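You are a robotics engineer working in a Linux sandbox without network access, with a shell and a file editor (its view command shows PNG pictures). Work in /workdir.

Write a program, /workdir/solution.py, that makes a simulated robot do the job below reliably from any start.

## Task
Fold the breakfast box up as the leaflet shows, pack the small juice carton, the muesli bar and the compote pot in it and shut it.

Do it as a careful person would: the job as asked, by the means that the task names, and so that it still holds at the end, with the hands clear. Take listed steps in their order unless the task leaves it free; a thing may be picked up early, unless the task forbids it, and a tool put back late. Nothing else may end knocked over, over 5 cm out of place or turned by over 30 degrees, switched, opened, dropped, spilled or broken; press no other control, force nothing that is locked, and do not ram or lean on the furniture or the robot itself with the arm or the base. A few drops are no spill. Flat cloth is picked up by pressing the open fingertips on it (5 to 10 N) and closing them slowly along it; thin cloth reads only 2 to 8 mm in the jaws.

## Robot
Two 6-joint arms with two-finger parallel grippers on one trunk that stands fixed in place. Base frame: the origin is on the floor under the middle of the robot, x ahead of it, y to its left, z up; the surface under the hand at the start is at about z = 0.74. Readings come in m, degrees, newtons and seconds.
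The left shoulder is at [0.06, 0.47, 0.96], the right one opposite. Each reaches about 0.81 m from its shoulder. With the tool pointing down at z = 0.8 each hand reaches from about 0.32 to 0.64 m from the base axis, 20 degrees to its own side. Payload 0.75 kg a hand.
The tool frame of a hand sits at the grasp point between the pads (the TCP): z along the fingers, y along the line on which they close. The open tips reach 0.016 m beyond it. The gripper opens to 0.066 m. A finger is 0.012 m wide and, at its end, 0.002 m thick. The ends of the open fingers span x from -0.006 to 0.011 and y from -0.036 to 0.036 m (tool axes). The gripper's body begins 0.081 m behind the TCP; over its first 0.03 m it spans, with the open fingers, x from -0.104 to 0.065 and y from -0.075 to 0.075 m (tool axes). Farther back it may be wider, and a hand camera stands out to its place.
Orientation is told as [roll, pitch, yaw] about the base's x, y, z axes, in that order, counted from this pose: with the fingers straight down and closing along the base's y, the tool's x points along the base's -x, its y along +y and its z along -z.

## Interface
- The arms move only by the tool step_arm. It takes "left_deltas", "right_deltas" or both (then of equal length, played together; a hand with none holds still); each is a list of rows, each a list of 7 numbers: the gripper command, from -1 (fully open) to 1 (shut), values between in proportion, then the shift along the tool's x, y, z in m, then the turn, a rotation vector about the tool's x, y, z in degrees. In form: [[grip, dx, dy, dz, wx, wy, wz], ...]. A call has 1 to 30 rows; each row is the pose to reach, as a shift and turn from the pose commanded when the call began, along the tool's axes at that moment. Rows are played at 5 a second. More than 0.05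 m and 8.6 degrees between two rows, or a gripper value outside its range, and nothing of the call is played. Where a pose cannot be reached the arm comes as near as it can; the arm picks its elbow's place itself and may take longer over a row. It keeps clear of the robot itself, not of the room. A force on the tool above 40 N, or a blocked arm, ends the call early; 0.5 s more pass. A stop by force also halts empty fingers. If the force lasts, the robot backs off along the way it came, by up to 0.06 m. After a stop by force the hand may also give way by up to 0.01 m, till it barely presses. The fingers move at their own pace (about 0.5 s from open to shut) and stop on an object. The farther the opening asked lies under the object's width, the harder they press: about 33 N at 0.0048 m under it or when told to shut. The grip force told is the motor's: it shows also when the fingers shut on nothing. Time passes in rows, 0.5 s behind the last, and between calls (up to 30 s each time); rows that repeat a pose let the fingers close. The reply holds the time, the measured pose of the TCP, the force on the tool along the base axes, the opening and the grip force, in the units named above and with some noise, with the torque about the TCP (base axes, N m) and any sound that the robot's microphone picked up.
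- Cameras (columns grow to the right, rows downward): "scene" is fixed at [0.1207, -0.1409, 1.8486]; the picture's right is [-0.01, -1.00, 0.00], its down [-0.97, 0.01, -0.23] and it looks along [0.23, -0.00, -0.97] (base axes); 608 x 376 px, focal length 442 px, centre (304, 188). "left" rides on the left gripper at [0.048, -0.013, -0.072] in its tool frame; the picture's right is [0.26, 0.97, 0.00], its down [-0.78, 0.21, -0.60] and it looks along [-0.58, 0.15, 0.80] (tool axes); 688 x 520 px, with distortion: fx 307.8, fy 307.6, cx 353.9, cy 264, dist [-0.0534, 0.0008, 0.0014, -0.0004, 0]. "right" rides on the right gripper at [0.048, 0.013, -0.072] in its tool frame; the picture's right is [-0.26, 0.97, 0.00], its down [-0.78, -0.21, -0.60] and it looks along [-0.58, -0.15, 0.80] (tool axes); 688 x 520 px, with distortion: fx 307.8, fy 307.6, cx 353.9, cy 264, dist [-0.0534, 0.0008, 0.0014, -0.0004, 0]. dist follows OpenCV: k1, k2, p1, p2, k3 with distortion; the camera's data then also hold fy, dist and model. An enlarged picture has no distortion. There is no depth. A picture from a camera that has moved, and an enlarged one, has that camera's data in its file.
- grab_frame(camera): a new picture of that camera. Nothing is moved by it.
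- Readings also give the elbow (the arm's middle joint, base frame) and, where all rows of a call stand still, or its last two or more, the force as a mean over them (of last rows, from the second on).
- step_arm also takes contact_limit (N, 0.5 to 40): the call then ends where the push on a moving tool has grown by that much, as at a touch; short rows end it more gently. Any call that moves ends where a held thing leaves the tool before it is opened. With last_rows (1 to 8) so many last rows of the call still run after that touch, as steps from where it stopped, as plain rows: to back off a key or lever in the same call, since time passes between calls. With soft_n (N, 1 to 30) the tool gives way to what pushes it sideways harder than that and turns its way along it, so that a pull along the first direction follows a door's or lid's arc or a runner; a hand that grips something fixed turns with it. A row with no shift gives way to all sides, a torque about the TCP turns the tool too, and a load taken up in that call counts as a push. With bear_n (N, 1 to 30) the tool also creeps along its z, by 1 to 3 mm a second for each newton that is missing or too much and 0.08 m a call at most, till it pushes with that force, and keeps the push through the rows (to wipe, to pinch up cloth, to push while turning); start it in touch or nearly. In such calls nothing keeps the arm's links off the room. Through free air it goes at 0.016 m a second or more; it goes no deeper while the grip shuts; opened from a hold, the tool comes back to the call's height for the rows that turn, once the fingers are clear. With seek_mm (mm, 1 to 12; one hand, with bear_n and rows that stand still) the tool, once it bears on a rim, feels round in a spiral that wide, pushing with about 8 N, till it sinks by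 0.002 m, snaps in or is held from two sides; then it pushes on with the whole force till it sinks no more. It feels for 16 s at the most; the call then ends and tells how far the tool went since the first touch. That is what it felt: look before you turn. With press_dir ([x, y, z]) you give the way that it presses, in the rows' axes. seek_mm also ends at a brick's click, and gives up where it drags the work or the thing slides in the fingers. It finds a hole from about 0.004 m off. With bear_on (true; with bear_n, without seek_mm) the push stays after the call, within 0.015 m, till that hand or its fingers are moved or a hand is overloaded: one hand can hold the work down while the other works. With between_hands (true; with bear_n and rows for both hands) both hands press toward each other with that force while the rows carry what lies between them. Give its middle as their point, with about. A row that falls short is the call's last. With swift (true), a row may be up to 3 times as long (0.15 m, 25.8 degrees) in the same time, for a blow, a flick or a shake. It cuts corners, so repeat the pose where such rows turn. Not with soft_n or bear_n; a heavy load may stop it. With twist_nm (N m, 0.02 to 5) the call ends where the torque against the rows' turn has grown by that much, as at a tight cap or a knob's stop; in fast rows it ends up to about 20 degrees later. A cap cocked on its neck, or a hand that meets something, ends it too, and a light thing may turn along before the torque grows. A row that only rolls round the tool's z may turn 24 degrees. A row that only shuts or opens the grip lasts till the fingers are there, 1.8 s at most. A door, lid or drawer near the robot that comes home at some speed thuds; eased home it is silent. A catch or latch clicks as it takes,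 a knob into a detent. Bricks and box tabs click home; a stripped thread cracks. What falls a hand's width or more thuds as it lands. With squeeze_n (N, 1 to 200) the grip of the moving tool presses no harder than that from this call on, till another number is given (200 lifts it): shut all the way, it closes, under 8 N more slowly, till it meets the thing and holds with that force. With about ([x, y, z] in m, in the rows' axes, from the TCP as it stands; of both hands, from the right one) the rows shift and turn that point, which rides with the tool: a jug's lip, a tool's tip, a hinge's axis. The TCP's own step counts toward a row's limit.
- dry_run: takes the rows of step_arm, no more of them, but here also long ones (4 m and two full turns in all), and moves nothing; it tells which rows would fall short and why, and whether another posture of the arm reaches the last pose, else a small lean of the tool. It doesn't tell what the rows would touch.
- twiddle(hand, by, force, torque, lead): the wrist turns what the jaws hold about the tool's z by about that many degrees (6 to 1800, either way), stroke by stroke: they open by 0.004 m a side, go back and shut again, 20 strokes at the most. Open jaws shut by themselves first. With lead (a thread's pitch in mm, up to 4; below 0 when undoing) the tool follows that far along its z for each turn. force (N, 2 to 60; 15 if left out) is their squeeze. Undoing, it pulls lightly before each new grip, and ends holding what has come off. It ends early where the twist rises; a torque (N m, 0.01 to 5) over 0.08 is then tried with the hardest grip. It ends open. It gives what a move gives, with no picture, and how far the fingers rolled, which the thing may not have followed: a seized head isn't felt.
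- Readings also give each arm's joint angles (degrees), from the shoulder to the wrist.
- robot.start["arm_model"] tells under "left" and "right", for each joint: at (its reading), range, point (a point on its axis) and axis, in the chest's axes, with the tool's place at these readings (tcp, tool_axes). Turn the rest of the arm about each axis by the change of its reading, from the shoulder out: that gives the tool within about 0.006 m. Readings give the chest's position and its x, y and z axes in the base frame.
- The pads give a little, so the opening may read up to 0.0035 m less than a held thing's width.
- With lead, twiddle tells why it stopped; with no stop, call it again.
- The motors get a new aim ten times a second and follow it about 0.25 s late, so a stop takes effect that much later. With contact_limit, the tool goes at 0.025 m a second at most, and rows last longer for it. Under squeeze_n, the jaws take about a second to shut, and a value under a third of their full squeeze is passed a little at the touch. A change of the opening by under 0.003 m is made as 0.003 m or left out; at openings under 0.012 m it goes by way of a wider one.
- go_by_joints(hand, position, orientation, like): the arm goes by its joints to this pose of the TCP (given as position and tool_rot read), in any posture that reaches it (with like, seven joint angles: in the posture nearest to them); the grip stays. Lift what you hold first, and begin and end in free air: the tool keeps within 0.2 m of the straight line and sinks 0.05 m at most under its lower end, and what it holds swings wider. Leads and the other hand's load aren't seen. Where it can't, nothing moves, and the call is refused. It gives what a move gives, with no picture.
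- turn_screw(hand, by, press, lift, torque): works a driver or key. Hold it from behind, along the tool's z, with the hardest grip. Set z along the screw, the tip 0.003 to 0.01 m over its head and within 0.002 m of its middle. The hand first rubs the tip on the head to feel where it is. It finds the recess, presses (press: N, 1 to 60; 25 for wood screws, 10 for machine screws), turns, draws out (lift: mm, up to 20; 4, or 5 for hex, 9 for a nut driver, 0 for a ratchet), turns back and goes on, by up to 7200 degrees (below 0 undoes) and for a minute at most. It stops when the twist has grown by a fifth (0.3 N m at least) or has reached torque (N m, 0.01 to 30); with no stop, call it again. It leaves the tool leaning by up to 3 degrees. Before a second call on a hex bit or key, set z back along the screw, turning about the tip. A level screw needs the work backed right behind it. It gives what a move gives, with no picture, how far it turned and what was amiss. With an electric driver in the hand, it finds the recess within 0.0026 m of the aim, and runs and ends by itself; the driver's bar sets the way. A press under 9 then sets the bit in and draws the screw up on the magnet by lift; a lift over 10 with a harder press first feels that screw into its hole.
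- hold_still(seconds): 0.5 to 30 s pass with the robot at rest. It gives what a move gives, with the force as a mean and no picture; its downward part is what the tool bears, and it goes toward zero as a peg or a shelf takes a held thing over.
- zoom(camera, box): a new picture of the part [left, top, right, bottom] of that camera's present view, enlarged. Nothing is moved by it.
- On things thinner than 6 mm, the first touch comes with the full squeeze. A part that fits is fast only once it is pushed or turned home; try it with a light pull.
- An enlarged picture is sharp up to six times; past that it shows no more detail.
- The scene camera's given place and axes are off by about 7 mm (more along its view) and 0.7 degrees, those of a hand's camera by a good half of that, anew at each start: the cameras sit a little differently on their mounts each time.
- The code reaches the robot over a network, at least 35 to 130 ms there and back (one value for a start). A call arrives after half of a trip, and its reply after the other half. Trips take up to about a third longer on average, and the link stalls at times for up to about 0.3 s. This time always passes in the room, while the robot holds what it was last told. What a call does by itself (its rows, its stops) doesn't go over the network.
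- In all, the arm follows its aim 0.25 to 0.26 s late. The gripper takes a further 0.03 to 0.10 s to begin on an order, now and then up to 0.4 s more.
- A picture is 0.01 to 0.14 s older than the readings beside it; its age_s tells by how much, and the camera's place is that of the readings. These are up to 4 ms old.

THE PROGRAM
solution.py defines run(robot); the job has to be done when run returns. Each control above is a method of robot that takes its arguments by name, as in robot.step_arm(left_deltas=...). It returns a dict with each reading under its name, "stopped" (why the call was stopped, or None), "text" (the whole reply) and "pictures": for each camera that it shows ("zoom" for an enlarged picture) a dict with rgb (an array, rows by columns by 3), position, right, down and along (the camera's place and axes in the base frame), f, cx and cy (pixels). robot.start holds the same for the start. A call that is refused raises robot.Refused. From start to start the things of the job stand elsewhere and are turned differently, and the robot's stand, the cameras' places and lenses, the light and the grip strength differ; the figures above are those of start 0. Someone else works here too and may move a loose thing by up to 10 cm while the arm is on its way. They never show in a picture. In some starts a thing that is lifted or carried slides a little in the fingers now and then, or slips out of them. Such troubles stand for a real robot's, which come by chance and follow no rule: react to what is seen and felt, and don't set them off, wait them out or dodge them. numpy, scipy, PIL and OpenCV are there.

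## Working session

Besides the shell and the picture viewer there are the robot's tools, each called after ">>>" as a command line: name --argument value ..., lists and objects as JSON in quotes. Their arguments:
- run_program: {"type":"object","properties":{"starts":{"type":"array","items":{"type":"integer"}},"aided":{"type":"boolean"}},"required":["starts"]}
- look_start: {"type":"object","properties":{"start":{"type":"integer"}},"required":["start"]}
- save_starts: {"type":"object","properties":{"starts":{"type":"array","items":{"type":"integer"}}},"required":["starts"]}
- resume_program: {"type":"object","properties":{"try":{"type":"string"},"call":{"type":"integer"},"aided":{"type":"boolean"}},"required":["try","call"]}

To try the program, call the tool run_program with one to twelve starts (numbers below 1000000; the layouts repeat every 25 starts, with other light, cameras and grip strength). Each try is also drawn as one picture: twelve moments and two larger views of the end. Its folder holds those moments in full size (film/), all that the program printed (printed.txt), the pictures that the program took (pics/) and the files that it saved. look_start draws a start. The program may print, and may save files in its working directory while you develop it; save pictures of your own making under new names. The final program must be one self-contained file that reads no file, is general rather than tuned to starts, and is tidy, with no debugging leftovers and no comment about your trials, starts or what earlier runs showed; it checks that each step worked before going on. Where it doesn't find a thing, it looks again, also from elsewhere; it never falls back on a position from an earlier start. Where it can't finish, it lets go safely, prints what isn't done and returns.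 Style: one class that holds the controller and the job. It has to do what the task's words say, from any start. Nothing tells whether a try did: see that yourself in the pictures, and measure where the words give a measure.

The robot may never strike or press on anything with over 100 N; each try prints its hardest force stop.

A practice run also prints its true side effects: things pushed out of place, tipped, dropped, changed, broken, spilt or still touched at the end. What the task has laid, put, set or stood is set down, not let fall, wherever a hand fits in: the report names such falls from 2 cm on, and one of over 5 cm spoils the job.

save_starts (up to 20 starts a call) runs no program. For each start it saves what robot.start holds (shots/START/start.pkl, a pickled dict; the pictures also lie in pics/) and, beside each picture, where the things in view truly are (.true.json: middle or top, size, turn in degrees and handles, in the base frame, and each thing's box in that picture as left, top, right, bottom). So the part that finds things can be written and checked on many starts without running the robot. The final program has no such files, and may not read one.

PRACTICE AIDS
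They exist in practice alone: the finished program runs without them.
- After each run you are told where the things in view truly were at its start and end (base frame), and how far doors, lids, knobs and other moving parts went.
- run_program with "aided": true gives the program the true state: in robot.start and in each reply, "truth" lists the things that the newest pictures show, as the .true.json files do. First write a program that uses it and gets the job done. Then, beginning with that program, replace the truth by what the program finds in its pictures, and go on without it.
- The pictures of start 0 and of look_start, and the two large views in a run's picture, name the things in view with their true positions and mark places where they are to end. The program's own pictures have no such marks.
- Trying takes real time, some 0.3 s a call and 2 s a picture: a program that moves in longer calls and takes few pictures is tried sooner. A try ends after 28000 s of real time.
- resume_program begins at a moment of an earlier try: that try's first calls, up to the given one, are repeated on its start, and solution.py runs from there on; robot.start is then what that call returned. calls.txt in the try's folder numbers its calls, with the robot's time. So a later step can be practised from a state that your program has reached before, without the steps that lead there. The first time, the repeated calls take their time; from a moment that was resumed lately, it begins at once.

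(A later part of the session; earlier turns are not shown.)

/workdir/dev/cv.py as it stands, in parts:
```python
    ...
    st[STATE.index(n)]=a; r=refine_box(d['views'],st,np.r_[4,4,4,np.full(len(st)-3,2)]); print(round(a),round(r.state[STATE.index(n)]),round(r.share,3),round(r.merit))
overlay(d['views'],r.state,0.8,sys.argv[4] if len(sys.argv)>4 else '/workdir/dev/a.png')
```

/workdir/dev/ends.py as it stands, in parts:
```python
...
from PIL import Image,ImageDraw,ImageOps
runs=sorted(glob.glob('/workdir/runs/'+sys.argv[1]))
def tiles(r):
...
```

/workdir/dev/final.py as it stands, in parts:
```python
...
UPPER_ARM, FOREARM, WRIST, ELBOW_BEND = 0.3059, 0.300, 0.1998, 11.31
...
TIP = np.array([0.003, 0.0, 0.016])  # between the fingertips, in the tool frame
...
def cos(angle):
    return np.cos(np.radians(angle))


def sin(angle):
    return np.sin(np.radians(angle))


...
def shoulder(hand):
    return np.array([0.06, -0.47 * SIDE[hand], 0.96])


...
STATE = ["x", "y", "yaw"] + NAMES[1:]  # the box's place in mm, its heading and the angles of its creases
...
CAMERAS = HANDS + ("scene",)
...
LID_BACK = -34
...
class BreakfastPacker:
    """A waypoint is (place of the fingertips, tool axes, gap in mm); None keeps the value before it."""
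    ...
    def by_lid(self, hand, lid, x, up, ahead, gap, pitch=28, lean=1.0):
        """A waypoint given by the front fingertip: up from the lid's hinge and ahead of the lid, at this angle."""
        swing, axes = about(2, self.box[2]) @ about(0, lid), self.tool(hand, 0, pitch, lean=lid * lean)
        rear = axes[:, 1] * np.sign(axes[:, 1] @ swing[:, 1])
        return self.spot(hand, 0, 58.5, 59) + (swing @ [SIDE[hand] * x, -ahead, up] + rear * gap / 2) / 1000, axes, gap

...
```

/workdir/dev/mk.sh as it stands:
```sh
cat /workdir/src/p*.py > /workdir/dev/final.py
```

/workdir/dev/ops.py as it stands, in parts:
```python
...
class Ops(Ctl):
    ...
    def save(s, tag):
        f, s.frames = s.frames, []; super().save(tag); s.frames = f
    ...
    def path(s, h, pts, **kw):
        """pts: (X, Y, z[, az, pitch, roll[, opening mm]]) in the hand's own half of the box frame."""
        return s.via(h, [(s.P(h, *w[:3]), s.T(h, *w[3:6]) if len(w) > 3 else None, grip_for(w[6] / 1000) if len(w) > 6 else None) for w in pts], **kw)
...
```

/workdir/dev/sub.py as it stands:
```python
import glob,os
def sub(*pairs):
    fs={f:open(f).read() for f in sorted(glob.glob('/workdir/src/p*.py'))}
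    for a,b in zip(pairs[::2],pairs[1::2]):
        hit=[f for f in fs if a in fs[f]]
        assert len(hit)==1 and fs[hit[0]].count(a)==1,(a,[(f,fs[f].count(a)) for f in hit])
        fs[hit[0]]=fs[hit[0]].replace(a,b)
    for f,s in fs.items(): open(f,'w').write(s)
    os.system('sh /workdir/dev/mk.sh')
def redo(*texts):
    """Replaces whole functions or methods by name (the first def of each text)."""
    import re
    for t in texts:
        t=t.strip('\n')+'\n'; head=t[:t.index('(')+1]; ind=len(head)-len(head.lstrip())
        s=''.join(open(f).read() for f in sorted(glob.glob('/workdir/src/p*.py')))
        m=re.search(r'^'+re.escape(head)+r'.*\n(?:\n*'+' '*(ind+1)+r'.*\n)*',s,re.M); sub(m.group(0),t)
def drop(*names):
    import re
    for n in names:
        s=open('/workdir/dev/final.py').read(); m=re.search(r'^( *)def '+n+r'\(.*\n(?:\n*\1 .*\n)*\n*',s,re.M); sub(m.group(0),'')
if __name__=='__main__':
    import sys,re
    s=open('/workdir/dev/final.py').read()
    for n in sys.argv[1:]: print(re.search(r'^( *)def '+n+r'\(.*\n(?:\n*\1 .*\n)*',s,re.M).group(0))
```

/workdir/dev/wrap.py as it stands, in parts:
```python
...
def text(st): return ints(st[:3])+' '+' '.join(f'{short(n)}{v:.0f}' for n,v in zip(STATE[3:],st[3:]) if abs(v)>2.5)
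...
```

View /workdir/dev/ends0.png

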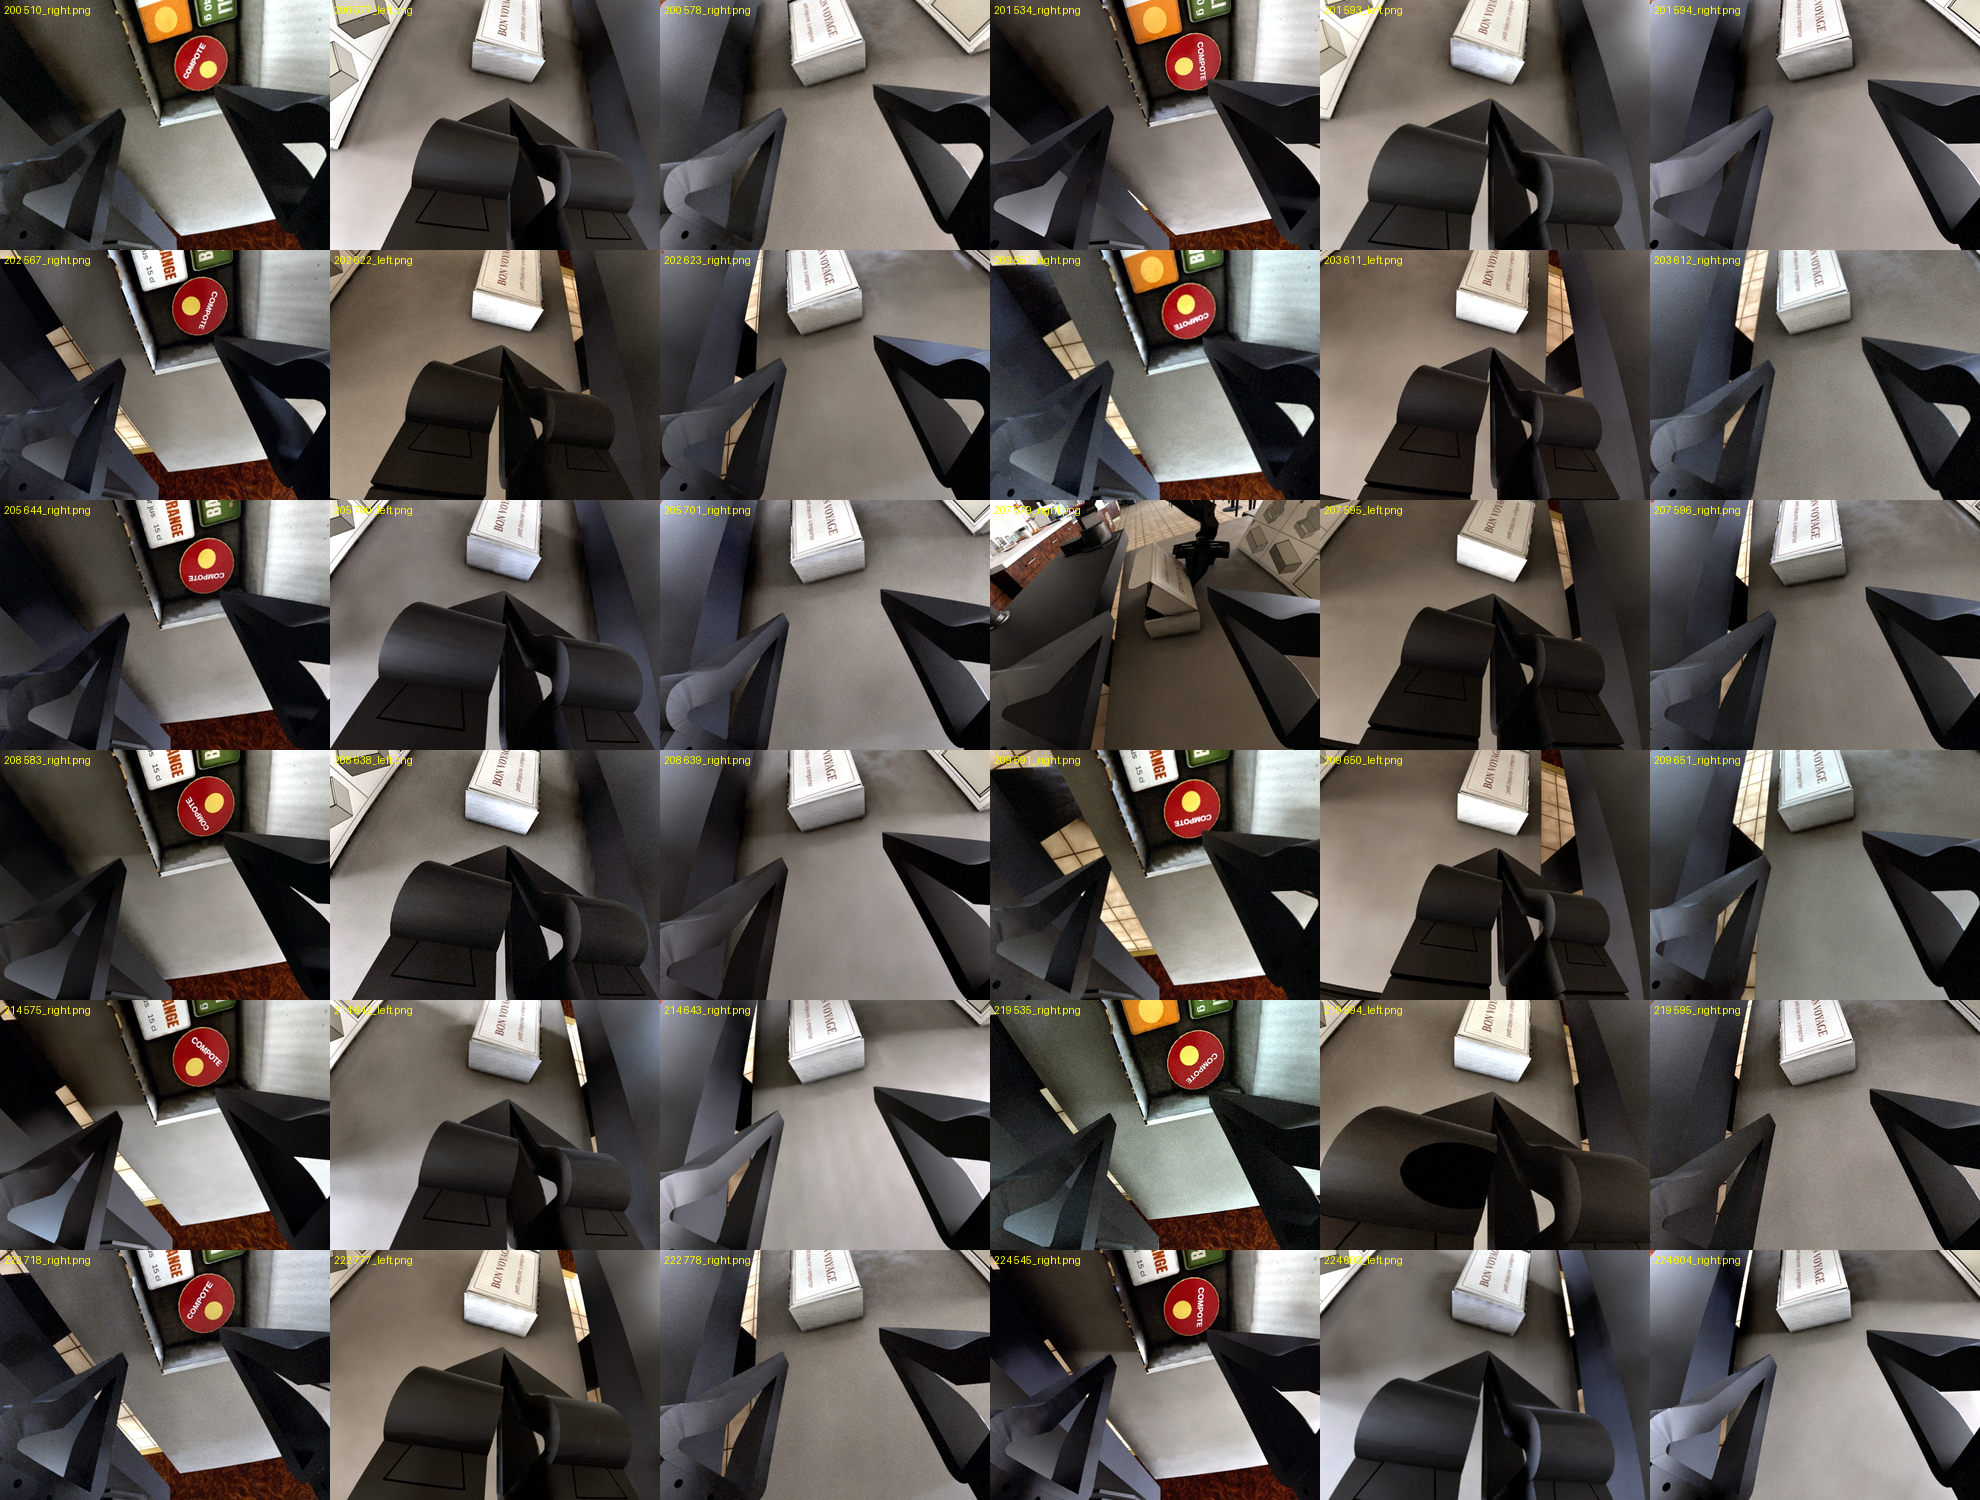

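```bash
cd /workdir && head -5 runs/081_start222/calls.txt | cut -c1-250; for s in 205 208 209 222 214; do echo == $s; grep -n -i -E "stopped|go_by" runs/081_start$s/calls.txt | cut -c1-200; done; ls runs/081_start207/pics/*.png | tail -32 | xargs -n1 basename | tr '\n' ' '; echo; ls runs/081_start219/pics/*.png | tail -42 | xargs -n1 basename | tr '\n' ' '
```

```text
1 3.7 s step_arm
2 4.5 s go_by_joints
3 5.3 s go_by_joints
4 6.2 s step_arm
5 6.3 s grab_frame
== 205
2:2 5.0 s go_by_joints
3:3 5.8 s go_by_joints
383:383 605.0 s go_by_joints
388:388 611.1 s go_by_joints
== 208
2:2 5.2 s go_by_joints
3:3 6.0 s go_by_joints
106:106 144.8 s go_by_joints
111:111 150.2 s go_by_joints
== 209
2:2 6.5 s go_by_joints
3:3 7.3 s go_by_joints
236:236 360.0 s go_by_joints
241:241 365.2 s go_by_joints
== 222
2:2 4.5 s go_by_joints
3:3 5.3 s go_by_joints
327:327 537.0 s go_by_joints
332:332 542.3 s go_by_joints
482:482 783.5 s go_by_joints
487:487 788.6 s go_by_joints
528:528 864.8 s go_by_joints
533:533 870.1 s go_by_joints
== 214
2:2 4.5 s go_by_joints
3:3 5.3 s go_by_joints
127:127 178.2 s go_by_joints
132:132 183.2 s go_by_joints
470_right.png 475_left.png 481_left.png 486_right.png 489_right.png 497_zoom.png 498_left.png 499_right.png 504_right.png 510_right.png 515_right.png 518_right.png 526_zoom.png 527_left.png 528_right.png 533_right.png 539_right.png 555_zoom.png 556_left.png 557_right.png 559_zoom.png 560_left.png 561_right.png 569_zoom.png 570_left.png 571_right.png 576_zoom.png 577_left.png 579_right.png 594_zoom.png 595_left.png 596_right.png 
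421_zoom.png 422_left.png 423_right.png 442_zoom.png 443_left.png 444_right.png 447_left.png 450_left.png 460_zoom.png 461_left.png 462_right.png 467_left.png 473_left.png 478_right.png 482_right.png 491_zoom.png 492_left.png 493_right.png 497_right.png 503_right.png 509_right.png 512_right.png 523_zoom.png 524_left.png 525_right.png 529_right.png 535_right.png 553_zoom.png 554_left.png 555_right.png 557_zoom.png 558_left.png 559_right.png 568_zoom.png 569_left.png 570_right.png 575_zoom.png 576_left.png 577_right.png 593_zoom.png 594_left.png 595_right.png 
```

```bash
cd /workdir && cat > dev/mont.py <<'EOF'
import sys,glob,os
from PIL import Image,ImageDraw,ImageOps
# usage: mont.py cols run:lo-hi ...
cols=int(sys.argv[1]); ps=[]
for a in sys.argv[2:]:
    r,rng=a.split(':')
    for part in rng.split(','):
        lo,hi=(map(int,part.split('-')) if '-' in part else (int(part),)*2)
        ps+=[p for p in sorted(glob.glob('/workdir/runs/'+r+'/pics/*.png')) if lo<=int(os.path.basename(p).split('_')[0])<=hi]
W=min(1600//cols,640);H=W*3//4
im=Image.new('RGB',(cols*W,-(-len(ps)//cols)*H))
for i,p in enumerate(ps):
    t=ImageOps.autocontrast(Image.open(p).convert('RGB'),1).point(lambda v:255*(v/255)**0.7); t.thumbnail((W,H),Image.LANCZOS)
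    ImageDraw.Draw(t).text((4,4),p.split('start')[-1].replace('/pics/',' '),fill=(255,255,0)); im.paste(t,(i%cols*W,i//cols*H))
im.save('/workdir/dev/a.png'); print(len(ps))
EOF
python dev/mont.py 4 081_start207:510,539 081_start219:503,535; for s in 205 208 209 222; do echo == $s; ls runs/081_start$s/pics/*.png | xargs -n1 basename | sed 's/.png//;s/_right/r/;s/_left/l/;s/_zoom/z/;s/_scene/s/' | tr '\n' ' '; echo; done
```

```text
4
== 205
000l 000r 000s 006s 007z 008z 012r 016r 018z 022l 026l 029l 033l 036l 040l 043l 048r 052r 056r 059r 063r 067r 069r 072z 074l 075r 077l 078r 079s 081s 082z 083z 087r 090r 094r 098r 101r 106l 109l 112z 113l 114r 117z 118l 119r 123l 126l 144r 148r 151r 171r 175r 194z 195l 196r 199z 200l 201r 215z 216l 217r 230z 231l 232r 249z 250l 251r 253z 254l 255r 257s 258l 259r 272z 273l 274r 285z 286l 287r 306z 307l 308r 321z 322l 323r 331z 332l 333r 335z 336l 337r 339s 340l 341r 347z 348l 349r 351z 352l 353r 355s 356l 357r 363z 364l 365r 367z 368l 369r 371s 372l 373r 380z 381l 382r 384z 385l 386r 388s 389l 390r 413z 414l 415r 417z 418l 419r 421s 422l 423r 430z 431l 432r 434z 435l 436r 438z 439l 440r 448z 449l 450r 456z 457l 458r 464z 465l 466r 491z 492l 493r 498z 499l 500r 507z 508l 509r 511z 512l 513r 515s 516l 517r 535z 536l 537r 554z 555l 556r 560l 563l 573z 574l 575r 579l 585l 591r 594r 602z 603l 604r 608r 614r 619r 623r 632z 633l 634r 638r 644r 659z 660l 661r 663z 664l 665r 673z 674l 675r 681z 682l 683r 699z 700l 701r 
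== 208
000l 000r 000s 006s 008z 012l 016l 019l 023l 026l 031l 033l 038r 042r 046r 050r 053r 057r 060r 063z 065l 066r 068l 069r 071s 073s 074z 076z 077l 078r 082r 085r 105r 108r 135z 136l 137r 139s 143r 147r 172l 175l 191z 192l 193r 205z 206l 207r 219z 220l 221r 238z 239l 240r 254z 255l 256r 267z 268l 269r 291z 292l 293r 306z 307l 308r 316z 317l 318r 324z 325l 326r 333z 334l 335r 343z 344l 345r 367z 368l 369r 374z 375l 376r 384z 385l 386r 392z 393l 394r 401z 402l 403r 426z 427l 428r 433z 434l 435r 443z 444l 445r 463z 464l 465r 484z 485l 486r 495z 496l 497r 501l 504l 512z 513l 514r 518l 524l 530r 533r 541z 542l 543r 547r 553r 559r 562r 571z 572l 573r 577r 583r 598z 599l 600r 602z 603l 604r 613z 614l 615r 620z 621l 622r 637z 638l 639r 
== 209
000l 000r 000s 006s 008z 012l 016l 019l 023l 026l 030l 033l 038r 041r 045r 049r 053r 056r 059r 062z 064l 065r 067l 068r 069s 071s 073z 074l 075r 079r 082r 103r 106r 126l 129l 150z 151l 152r 170z 171l 172r 173z 174l 175r 188z 189l 190r 205z 206l 207r 224z 225l 226r 240z 241l 242r 253z 254l 255r 281z 282l 283r 303z 304l 305r 318z 319l 320r 327z 328l 329r 336z 337l 338r 345z 346l 347r 354z 355l 356r 383z 384l 385r 390z 391l 392r 399z 400l 401r 408z 409l 410r 416z 417l 418r 441z 442l 443r 448z 449l 450r 457z 458l 459r 477z 478l 479r 499z 500l 501r 504l 508l 517z 518l 519r 523l 529l 535r 538r 541r 549z 550l 551r 555r 561r 567r 570r 579z 580l 581r 585r 591r 608z 609l 610r 612z 613l 614r 623z 624l 625r 632z 633l 634r 649z 650l 651r 
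== 222
000l 000r 000s 006s 007z 008z 012r 016r 019r 023r 027r 030z 033l 037l 040l 044l 048l 052l 054l 060r 064r 067r 071r 074r 078r 081r 083z 086l 087r 089l 090r 091s 093s 094z 095z 098r 102r 105r 109r 112r 117l 120l 123z 124l 125r 128l 132l 150r 153r 173r 176r 192z 193l 194r 207z 208l 209r 222z 223l 224r 241z 242l 243r 256z 257l 258r 272z 273l 274r 294z 295l 296r 309z 310l 311r 318z 319l 320r 327z 328l 329r 336z 337l 338r 345z 346l 347r 377z 378l 379r 381z 382l 383r 390z 391l 392r 414z 415l 416r 421z 422l 423r 430z 431l 432r 435z 436l 437r 439s 440l 441r 447z 448l 449r 455z 456l 457r 488z 489l 490r 492z 493l 494r 496s 497l 498r 503z 504l 505r 512z 513l 514r 539z 540l 541r 548z 549l 550r 568z 569l 570r 573z 574l 575r 577s 578l 579r 587z 588l 589r 596z 597l 598r 628z 629l 630r 634l 637l 646z 647l 648r 652l 658l 663r 666r 677z 678l 679r 683r 689r 694r 697r 705z 706l 707r 712r 718r 734z 735l 736r 739z 740l 741r 749z 750l 751r 758z 759l 760r 776z 777l 778r 
```

View /workdir/dev/a.png

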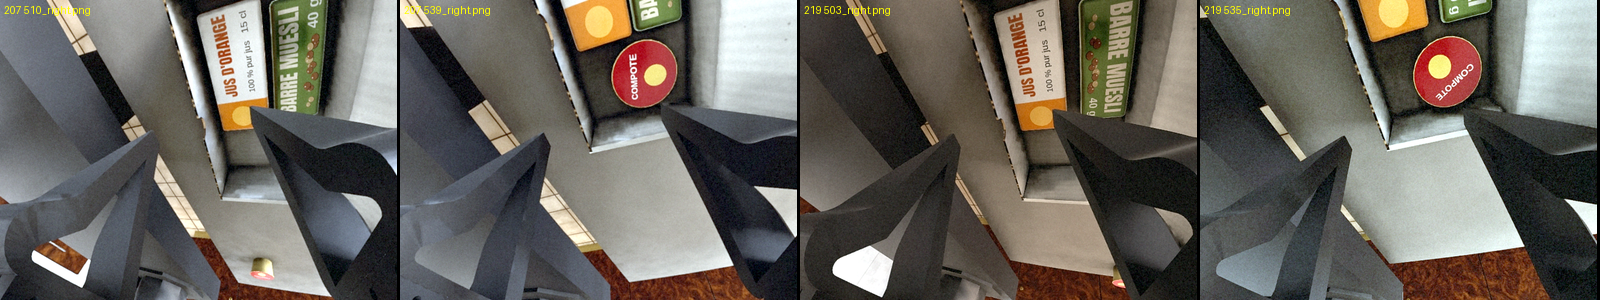

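```bash
cd /workdir && python dev/mont.py 6 081_start222:336-347,377-383,390-392,414-449
```

```text
33
```

View /workdir/dev/a.png

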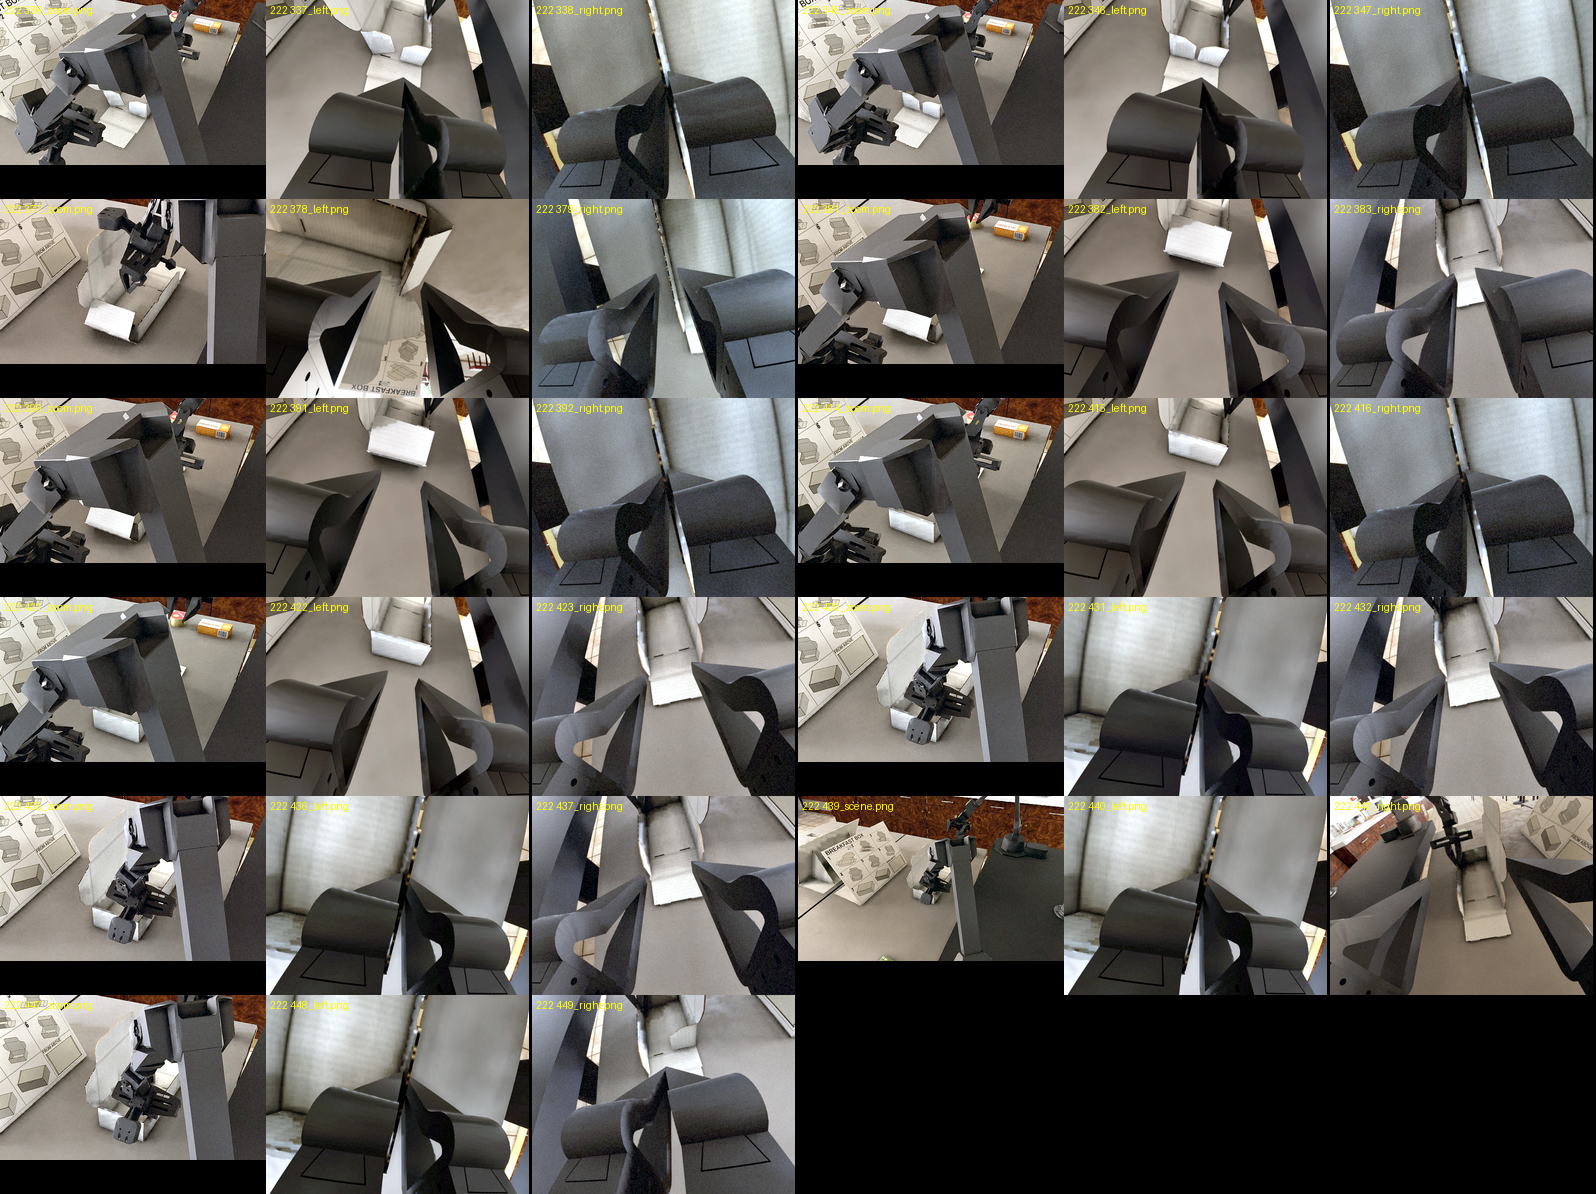

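```bash
cd /workdir && python dev/mont.py 6 081_start222:503-630; sed -n 465,540p runs/081_start222/calls.txt | tr '\n' ';'
```

```text
30
465 749.1 s grab_frame;466 753.1 s step_arm;467 755.4 s step_arm;468 757.0 s step_arm;469 760.2 s step_arm;470 762.8 s hold_still;471 764.8 s step_arm;472 767.5 s hold_still;473 768.3 s step_arm;474 769.7 s step_arm;475 770.7 s step_arm;476 774.2 s step_arm;477 778.2 s step_arm;478 779.1 s step_arm;479 780.5 s step_arm;480 781.8 s step_arm;481 782.6 s step_arm;482 783.5 s go_by_joints;483 784.3 s step_arm;484 785.7 s step_arm;485 786.9 s step_arm;486 787.8 s step_arm;487 788.6 s go_by_joints;488 793.8 s step_arm;489 793.9 s zoom;490 794.1 s grab_frame;491 794.2 s grab_frame;492 800.8 s step_arm;493 802.2 s step_arm;494 803.0 s step_arm;495 804.4 s step_arm;496 805.2 s step_arm;497 806.5 s step_arm;498 806.6 s zoom;499 806.7 s grab_frame;500 806.9 s grab_frame;501 812.6 s step_arm;502 814.8 s step_arm;503 816.4 s step_arm;504 818.9 s step_arm;505 821.5 s hold_still;506 823.5 s step_arm;507 826.1 s hold_still;508 826.9 s step_arm;509 828.4 s step_arm;510 829.4 s step_arm;511 832.9 s step_arm;512 836.8 s step_arm;513 842.8 s step_arm;514 845.8 s step_arm;515 847.6 s step_arm;516 850.5 s step_arm;517 850.6 s zoom;518 850.8 s grab_frame;519 850.9 s grab_frame;520 857.2 s step_arm;521 857.3 s zoom;522 857.5 s grab_frame;523 857.6 s grab_frame;524 861.2 s step_arm;525 861.3 s grab_frame;526 861.5 s grab_frame;527 861.6 s grab_frame;528 864.8 s go_by_joints;529 865.7 s step_arm;530 867.1 s step_arm;531 868.3 s step_arm;532 869.2 s step_arm;533 870.1 s go_by_joints;534 874.2 s step_arm;535 874.3 s zoom;536 874.5 s grab_frame;537 874.7 s grab_frame;538 881.4 s step_arm;539 882.8 s step_arm;540 883.6 s step_arm;
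```

View /workdir/dev/a.png

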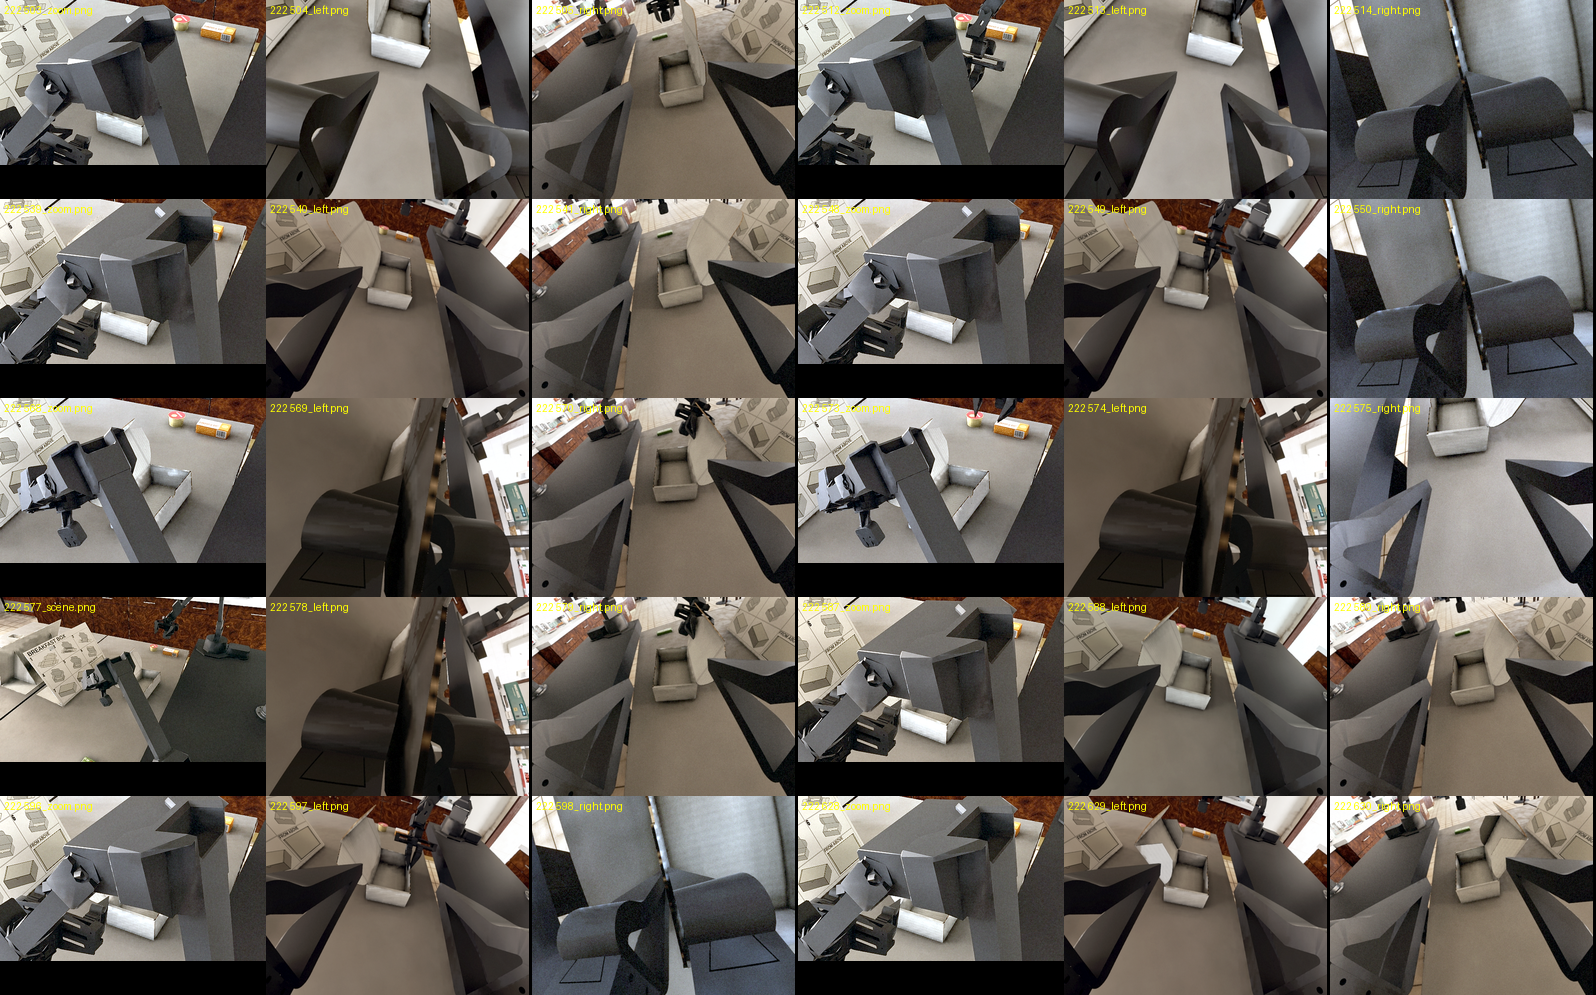

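```bash
cd /workdir/dev && python sub.py joints_for track_box refine_box; cat > /tmp/r.py <<'EOF'
import sys; sys.path.insert(0,'/workdir/dev')
from final import *
b=BreakfastPacker.__new__(BreakfastPacker)
b.errors={c:np.zeros(12) for c in CAMERAS}
for box in ((358,-20,-90),(364,-14,-90),(362,-16,-87),(362,-16,-93),(325,-20,-90)):
  b.box=np.r_[box,np.zeros(len(STATE)-3)]
  for x in (28,40):
    out=[]
    for angle in (-35,-25,-15,0,20,50,90,127):
        tip,axes,_=b.by_lid('right', LID_BACK, x, 114.6 + 42 * cos(angle), 42 * sin(angle), 0, 45, np.interp(angle, [0, 50], [0.8, 0]))
        w=tip-axes@TIP-WRIST*axes[:,2]
        out.append(round(1000*(UPPER_ARM+FOREARM-np.linalg.norm(w-shoulder('right')))))
    print(box,x,out)
EOF
python /tmp/r.py
```

```text
def joints_for(hand, tcp, axes, near=None):
    """Joint angles for a pose of the TCP, with the wrist bent the usual way unless near is closer to the other."""
    reach = tcp - axes[:, 2] * WRIST - shoulder(hand)
    span = np.linalg.norm(reach)
    if not 0.05 < span < UPPER_ARM + FOREARM - 1e-4:
        raise RuntimeError(f"a place is out of the {hand} hand's reach")
    heading, rise = angle_of(*reach[:2]), angle_of(np.hypot(*reach[:2]), reach[2])
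    upper = 90 - rise - np.degrees(np.arccos((UPPER_ARM ** 2 + span ** 2 - FOREARM ** 2) / (2 * UPPER_ARM * span)))
    fore = np.degrees(np.arccos((FOREARM ** 2 + span ** 2 - UPPER_ARM ** 2) / (2 * FOREARM * span))) - rise
    rest = (about(2, heading) @ about(1, fore)).T @ axes @ FLANGE.T
    roll, spin = angle_of(-rest[2, 0], rest[1, 0]), angle_of(rest[0, 2], rest[0, 1])
    bend, side = np.degrees(np.arccos(np.clip(rest[0, 0], -1, 1))), SIDE[hand]
    both = [np.array([side * heading, upper - ELBOW_BEND, fore - upper + ELBOW_BEND + 90, side * wrap(roll + flip),
                      cos(flip) * bend, side * wrap(spin + flip)]) for flip in (0, 180)]
    return both[0] if near is None else min(both, key=lambda q: np.abs(q - near).sum())

def track_box(views, state, creases, shift):
    """Finds the box within shift (mm) of the state's place, with these creases anywhere in their ranges."""
    for reach in (shift, 12):
        state = search_box(views, state, ~carried_by(*creases), reach, min(0.6 * reach, 40))
    guesses = [(0, state)]
    names = [name for name in NAMES if name in creases]
    for k, name in enumerate(names):
        panels = carried_by(name) & ~carried_by(*names[k + 1:])
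        guesses = sorted(((before + score, better) for before, guess in guesses
                          for score, better in search_crease(views, guess, name, *creases[name], panels)),
                         key=lambda guess: -guess[0])[:9]
    leeway = np.array([4, 4, 4] + [6 if name in creases else 0.3 if name.startswith(HANDS) else 2
                                   for name in NAMES[1:]])
    return max((refine_box(views, guess, leeway) for _, guess in guesses), key=lambda fit: fit.merit)

def refine_box(views, expected, leeway):
    """Fits the whole state to the edges; tells also how unsure each value is and how well the pictures bear it out."""
    state = expected
    for reach in (7, 4, 2.5):
        states = np.vstack([state, state + 0.01 * np.eye(len(state))])
        frames = panel_frames(states)
        slopes, offsets = [np.zeros((0, len(state)))], [np.zeros(0)]
        for view in views:
            at, along, _ = shown_edges(view, states, frames)
            if along.size:
                normal = unit(along[:, ::-1] * [1, -1])
                offset, found = nearest_edges(view, at[0], normal, reach)
                slopes.append((((at[1:] - at[0]) * normal).sum(2).T / 0.01)[found])
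                offsets.append(offset[found])
        change, information = robust_step(np.vstack(slopes), np.concatenate(offsets), reach, leeway ** -2.0,
                                          expected - state, 1.5)
        state = state + change
    shown, found = np.sum([edge_tally(view, state) for view in views], 0)
    return SimpleNamespace(state=state, share=found / (shown + 10), merit=found - 0.3 * shown,
                           unsure=np.sqrt(np.diag(np.linalg.inv(information + np.diag(leeway ** -2.0)))))

(358, -20, -90) 28 [8, 10, 13, 19, 50, 102, 124, 135]
(358, -20, -90) 40 [13, 15, 18, 24, 55, 108, 131, 142]
(364, -14, -90) 28 [0, 2, 5, 11, 42, 94, 116, 127]
(364, -14, -90) 40 [5, 7, 10, 16, 47, 100, 123, 134]
(362, -16, -87) 28 [-11, -9, -6, 0, 32, 85, 109, 120]
(362, -16, -87) 40 [-6, -4, -1, 5, 37, 91, 115, 126]
(362, -16, -93) 28 [16, 18, 21, 27, 57, 107, 129, 140]
(362, -16, -93) 40 [22, 24, 27, 33, 63, 114, 136, 147]
(325, -20, -90) 28 [37, 39, 41, 47, 77, 128, 150, 161]
(325, -20, -90) 40 [42, 44, 47, 53, 83, 135, 157, 168]
```

```bash
cd /workdir/dev && cat dry.py; nproc
```

```text
"""Dry run of the job on a perfect fake robot: reach, guards, clearances."""
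import sys,pickle,time,traceback; sys.path.insert(0,'/workdir/dev')
from lay import LAY
import final
from final import *
N={'bar':'muesli bar','juice':'small juice carton','pot':'compote pot'}
class Dry(BreakfastPacker):
    rows=0; pics=0
    def call(s,name,**kw):
        if name=='step_arm': s.rows+=len(kw.get('left_deltas',kw.get('right_deltas')))+3
        s.clicks+=kw.get('squeeze_n')==14 and 2
        return dict(s.reply,stopped=None,text='')
    def joints(s,h): return s.goal[h] if h in s.goal else super().joints(h)
    def width(s,h): return s.gap[h]
    def check_pinch(s,h): pass
    def carries(s,h): return True
    def look(s,*a): s.pics+=1
    def sight(s,c): s.pics+=1; return []
    def fit_errors(s,x): pass
    def find_blank(s): b=s.lay['breakfast box']; s.box[:3]=b['centre'][0]*1000,b['centre'][1]*1000,b['yaw']
    def calibrate(s): super().calibrate(); return True
    def look_around(s):
        s.goods={n:SimpleNamespace(place=np.array(s.lay[N[n]]['centre'][:2]),yaw=s.lay[N[n]]['yaw'],score=1) for n in GOODS}; s.leaflet=leaflet_points(np.array([LEAF*1000,140,-90])); return True
    def offset_in_hand(s,h): return 0
    def find_table(s): s.table_ends={h:np.array([[0.2,-SIDE[h]*y,0],[0.7,-SIDE[h]*y,0]]) for h,y in zip(HANDS,(0.62+s.box[1]/1500,0.53-s.box[1]/1200))}; return True
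    def pick_up(s,name):
        a=s.goods[name]; a.score=1; final.find_article=lambda *x:a; return super().pick_up(name)
    def park(s,h): n=s.holds[h]; super().park(h); s.near[n+str(len(s.near))]=(*s.goods[n].place.round(2).tolist(),round(s.goods[n].yaw%180),round(np.degrees(np.arccos(-s.grasp[1][2,2]))))
    def pack(s,n): super().pack(n); return True
    def observe(s,creases=(),shift=0,**kw):
        s.pics+=3
        for n,l in dict(creases).items():
            v=s.angle(n)
            if l==(-2,40): v=15
            if l==(130,156): v=148
            if l==(-35,45): v=-8
            if n=='back' and l==(45,110) and s.angle('left outer')<5: v=66
            if n=='back' and l==(55,110): v=87
            if n=='tuck' and l==(0,100): v=63
            if 'wing' in n: v=103 if l==(0,112) else 93
            if n=='lid': v={(10,70):35,(20,95):89}.get(l,v)
            if n=='tuck' and l==(30,110): v=90
            s.box[STATE.index(n)]=v
    def play(s,routes,*a,**kw):
        for h,rows in routes.items():
            O=s.obstacles(h); nb=len(box_points(s.box)); nh=len(hand_points(s.gap[OTHER[h]])); nl=len(s.leaflet)
            for tip,axes,gap in rows[::-2]:
                P=hand_pieces(gap); q=(O-tip)@axes; d=np.maximum(P.min(1)[:,None]-q,q-P.max(1)[:,None]).max(2)*1000
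                for k,v in (('box',d[10:,:nb]),('hand',d[:,nb:nb+nh]),('good',d[:,nb+nh:len(O)-nl]),('leaf',d[:,len(O)-nl:])):
                    if v.size and v.min()<6: s.near[h[0]+k]=min(s.near.get(h[0]+k,99),round(v.min()))
            b=min(s.solve(h,*r)[4] for r in rows)
            if b<13: fr=[f for f in traceback.extract_stack() if f.filename.endswith('final.py') and f.name not in('move','travel','shift','move_fork','press')][-1]; s.near[f'{h[0]}J5 {fr.name}:{fr.lineno}']=round(b)
        super().play(routes,*a,**kw)
    def detour(s,h,*w):
        rows=super().detour(h,*w); O=s.obstacles(h); c=[clearance(*r,O) for r in rows]
        if min(c)<3: s.near[h[0]+'travel']=(round(c[0]),round(min(c)),round(c[-1]))
        return rows
    def attempt(s,step,*a):
        s.near={}; s.tries=0; r=s.rows; ok=step(*a)
        if VERB or s.near or not ok: print(' ',step.__name__,*a,ok,f'{(s.rows-r)/5:.0f}s',s.near)
        return ok
if __name__=='__main__':
    starts=eval(sys.argv[1]); upto=int(sys.argv[2]); LEAF=float(sys.argv[3]); VERB=len(starts)==1
    for k in starts:
        r=SimpleNamespace(start=pickle.load(open(f'/workdir/shots/{k}/start.pkl','rb')),Refused=KeyError); s=Dry(r); s.lay=LAY[k]; t=time.time()
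        try:
            for st in list(s.steps())[:upto]: s.attempt(*st[1:])
        except RuntimeError as e:
            print(' ',st[0],e)
            if VERB: raise
        print(k,f'sim {s.rows/5:.0f}s pics {s.pics} cpu {time.time()-t:.0f}',end='\n' if VERB else '; ')
2
```

```bash
cd /workdir && python dev/mont.py 6 081_start205:249-259,413-432 081_start209:240-283; sed -n 222,237p runs/081_start209/calls.txt | tr '\n' ';'
```

```text
30
222 334.8 s step_arm;223 336.0 s step_arm;224 343.0 s step_arm;225 348.8 s step_arm;226 350.0 s step_arm;227 350.8 s step_arm;228 351.6 s step_arm;229 352.4 s step_arm;230 353.6 s step_arm;231 354.8 s step_arm;232 355.6 s step_arm;233 356.9 s step_arm;234 358.4 s step_arm;235 359.2 s step_arm;236 360.0 s go_by_joints;237 360.8 s step_arm;
```

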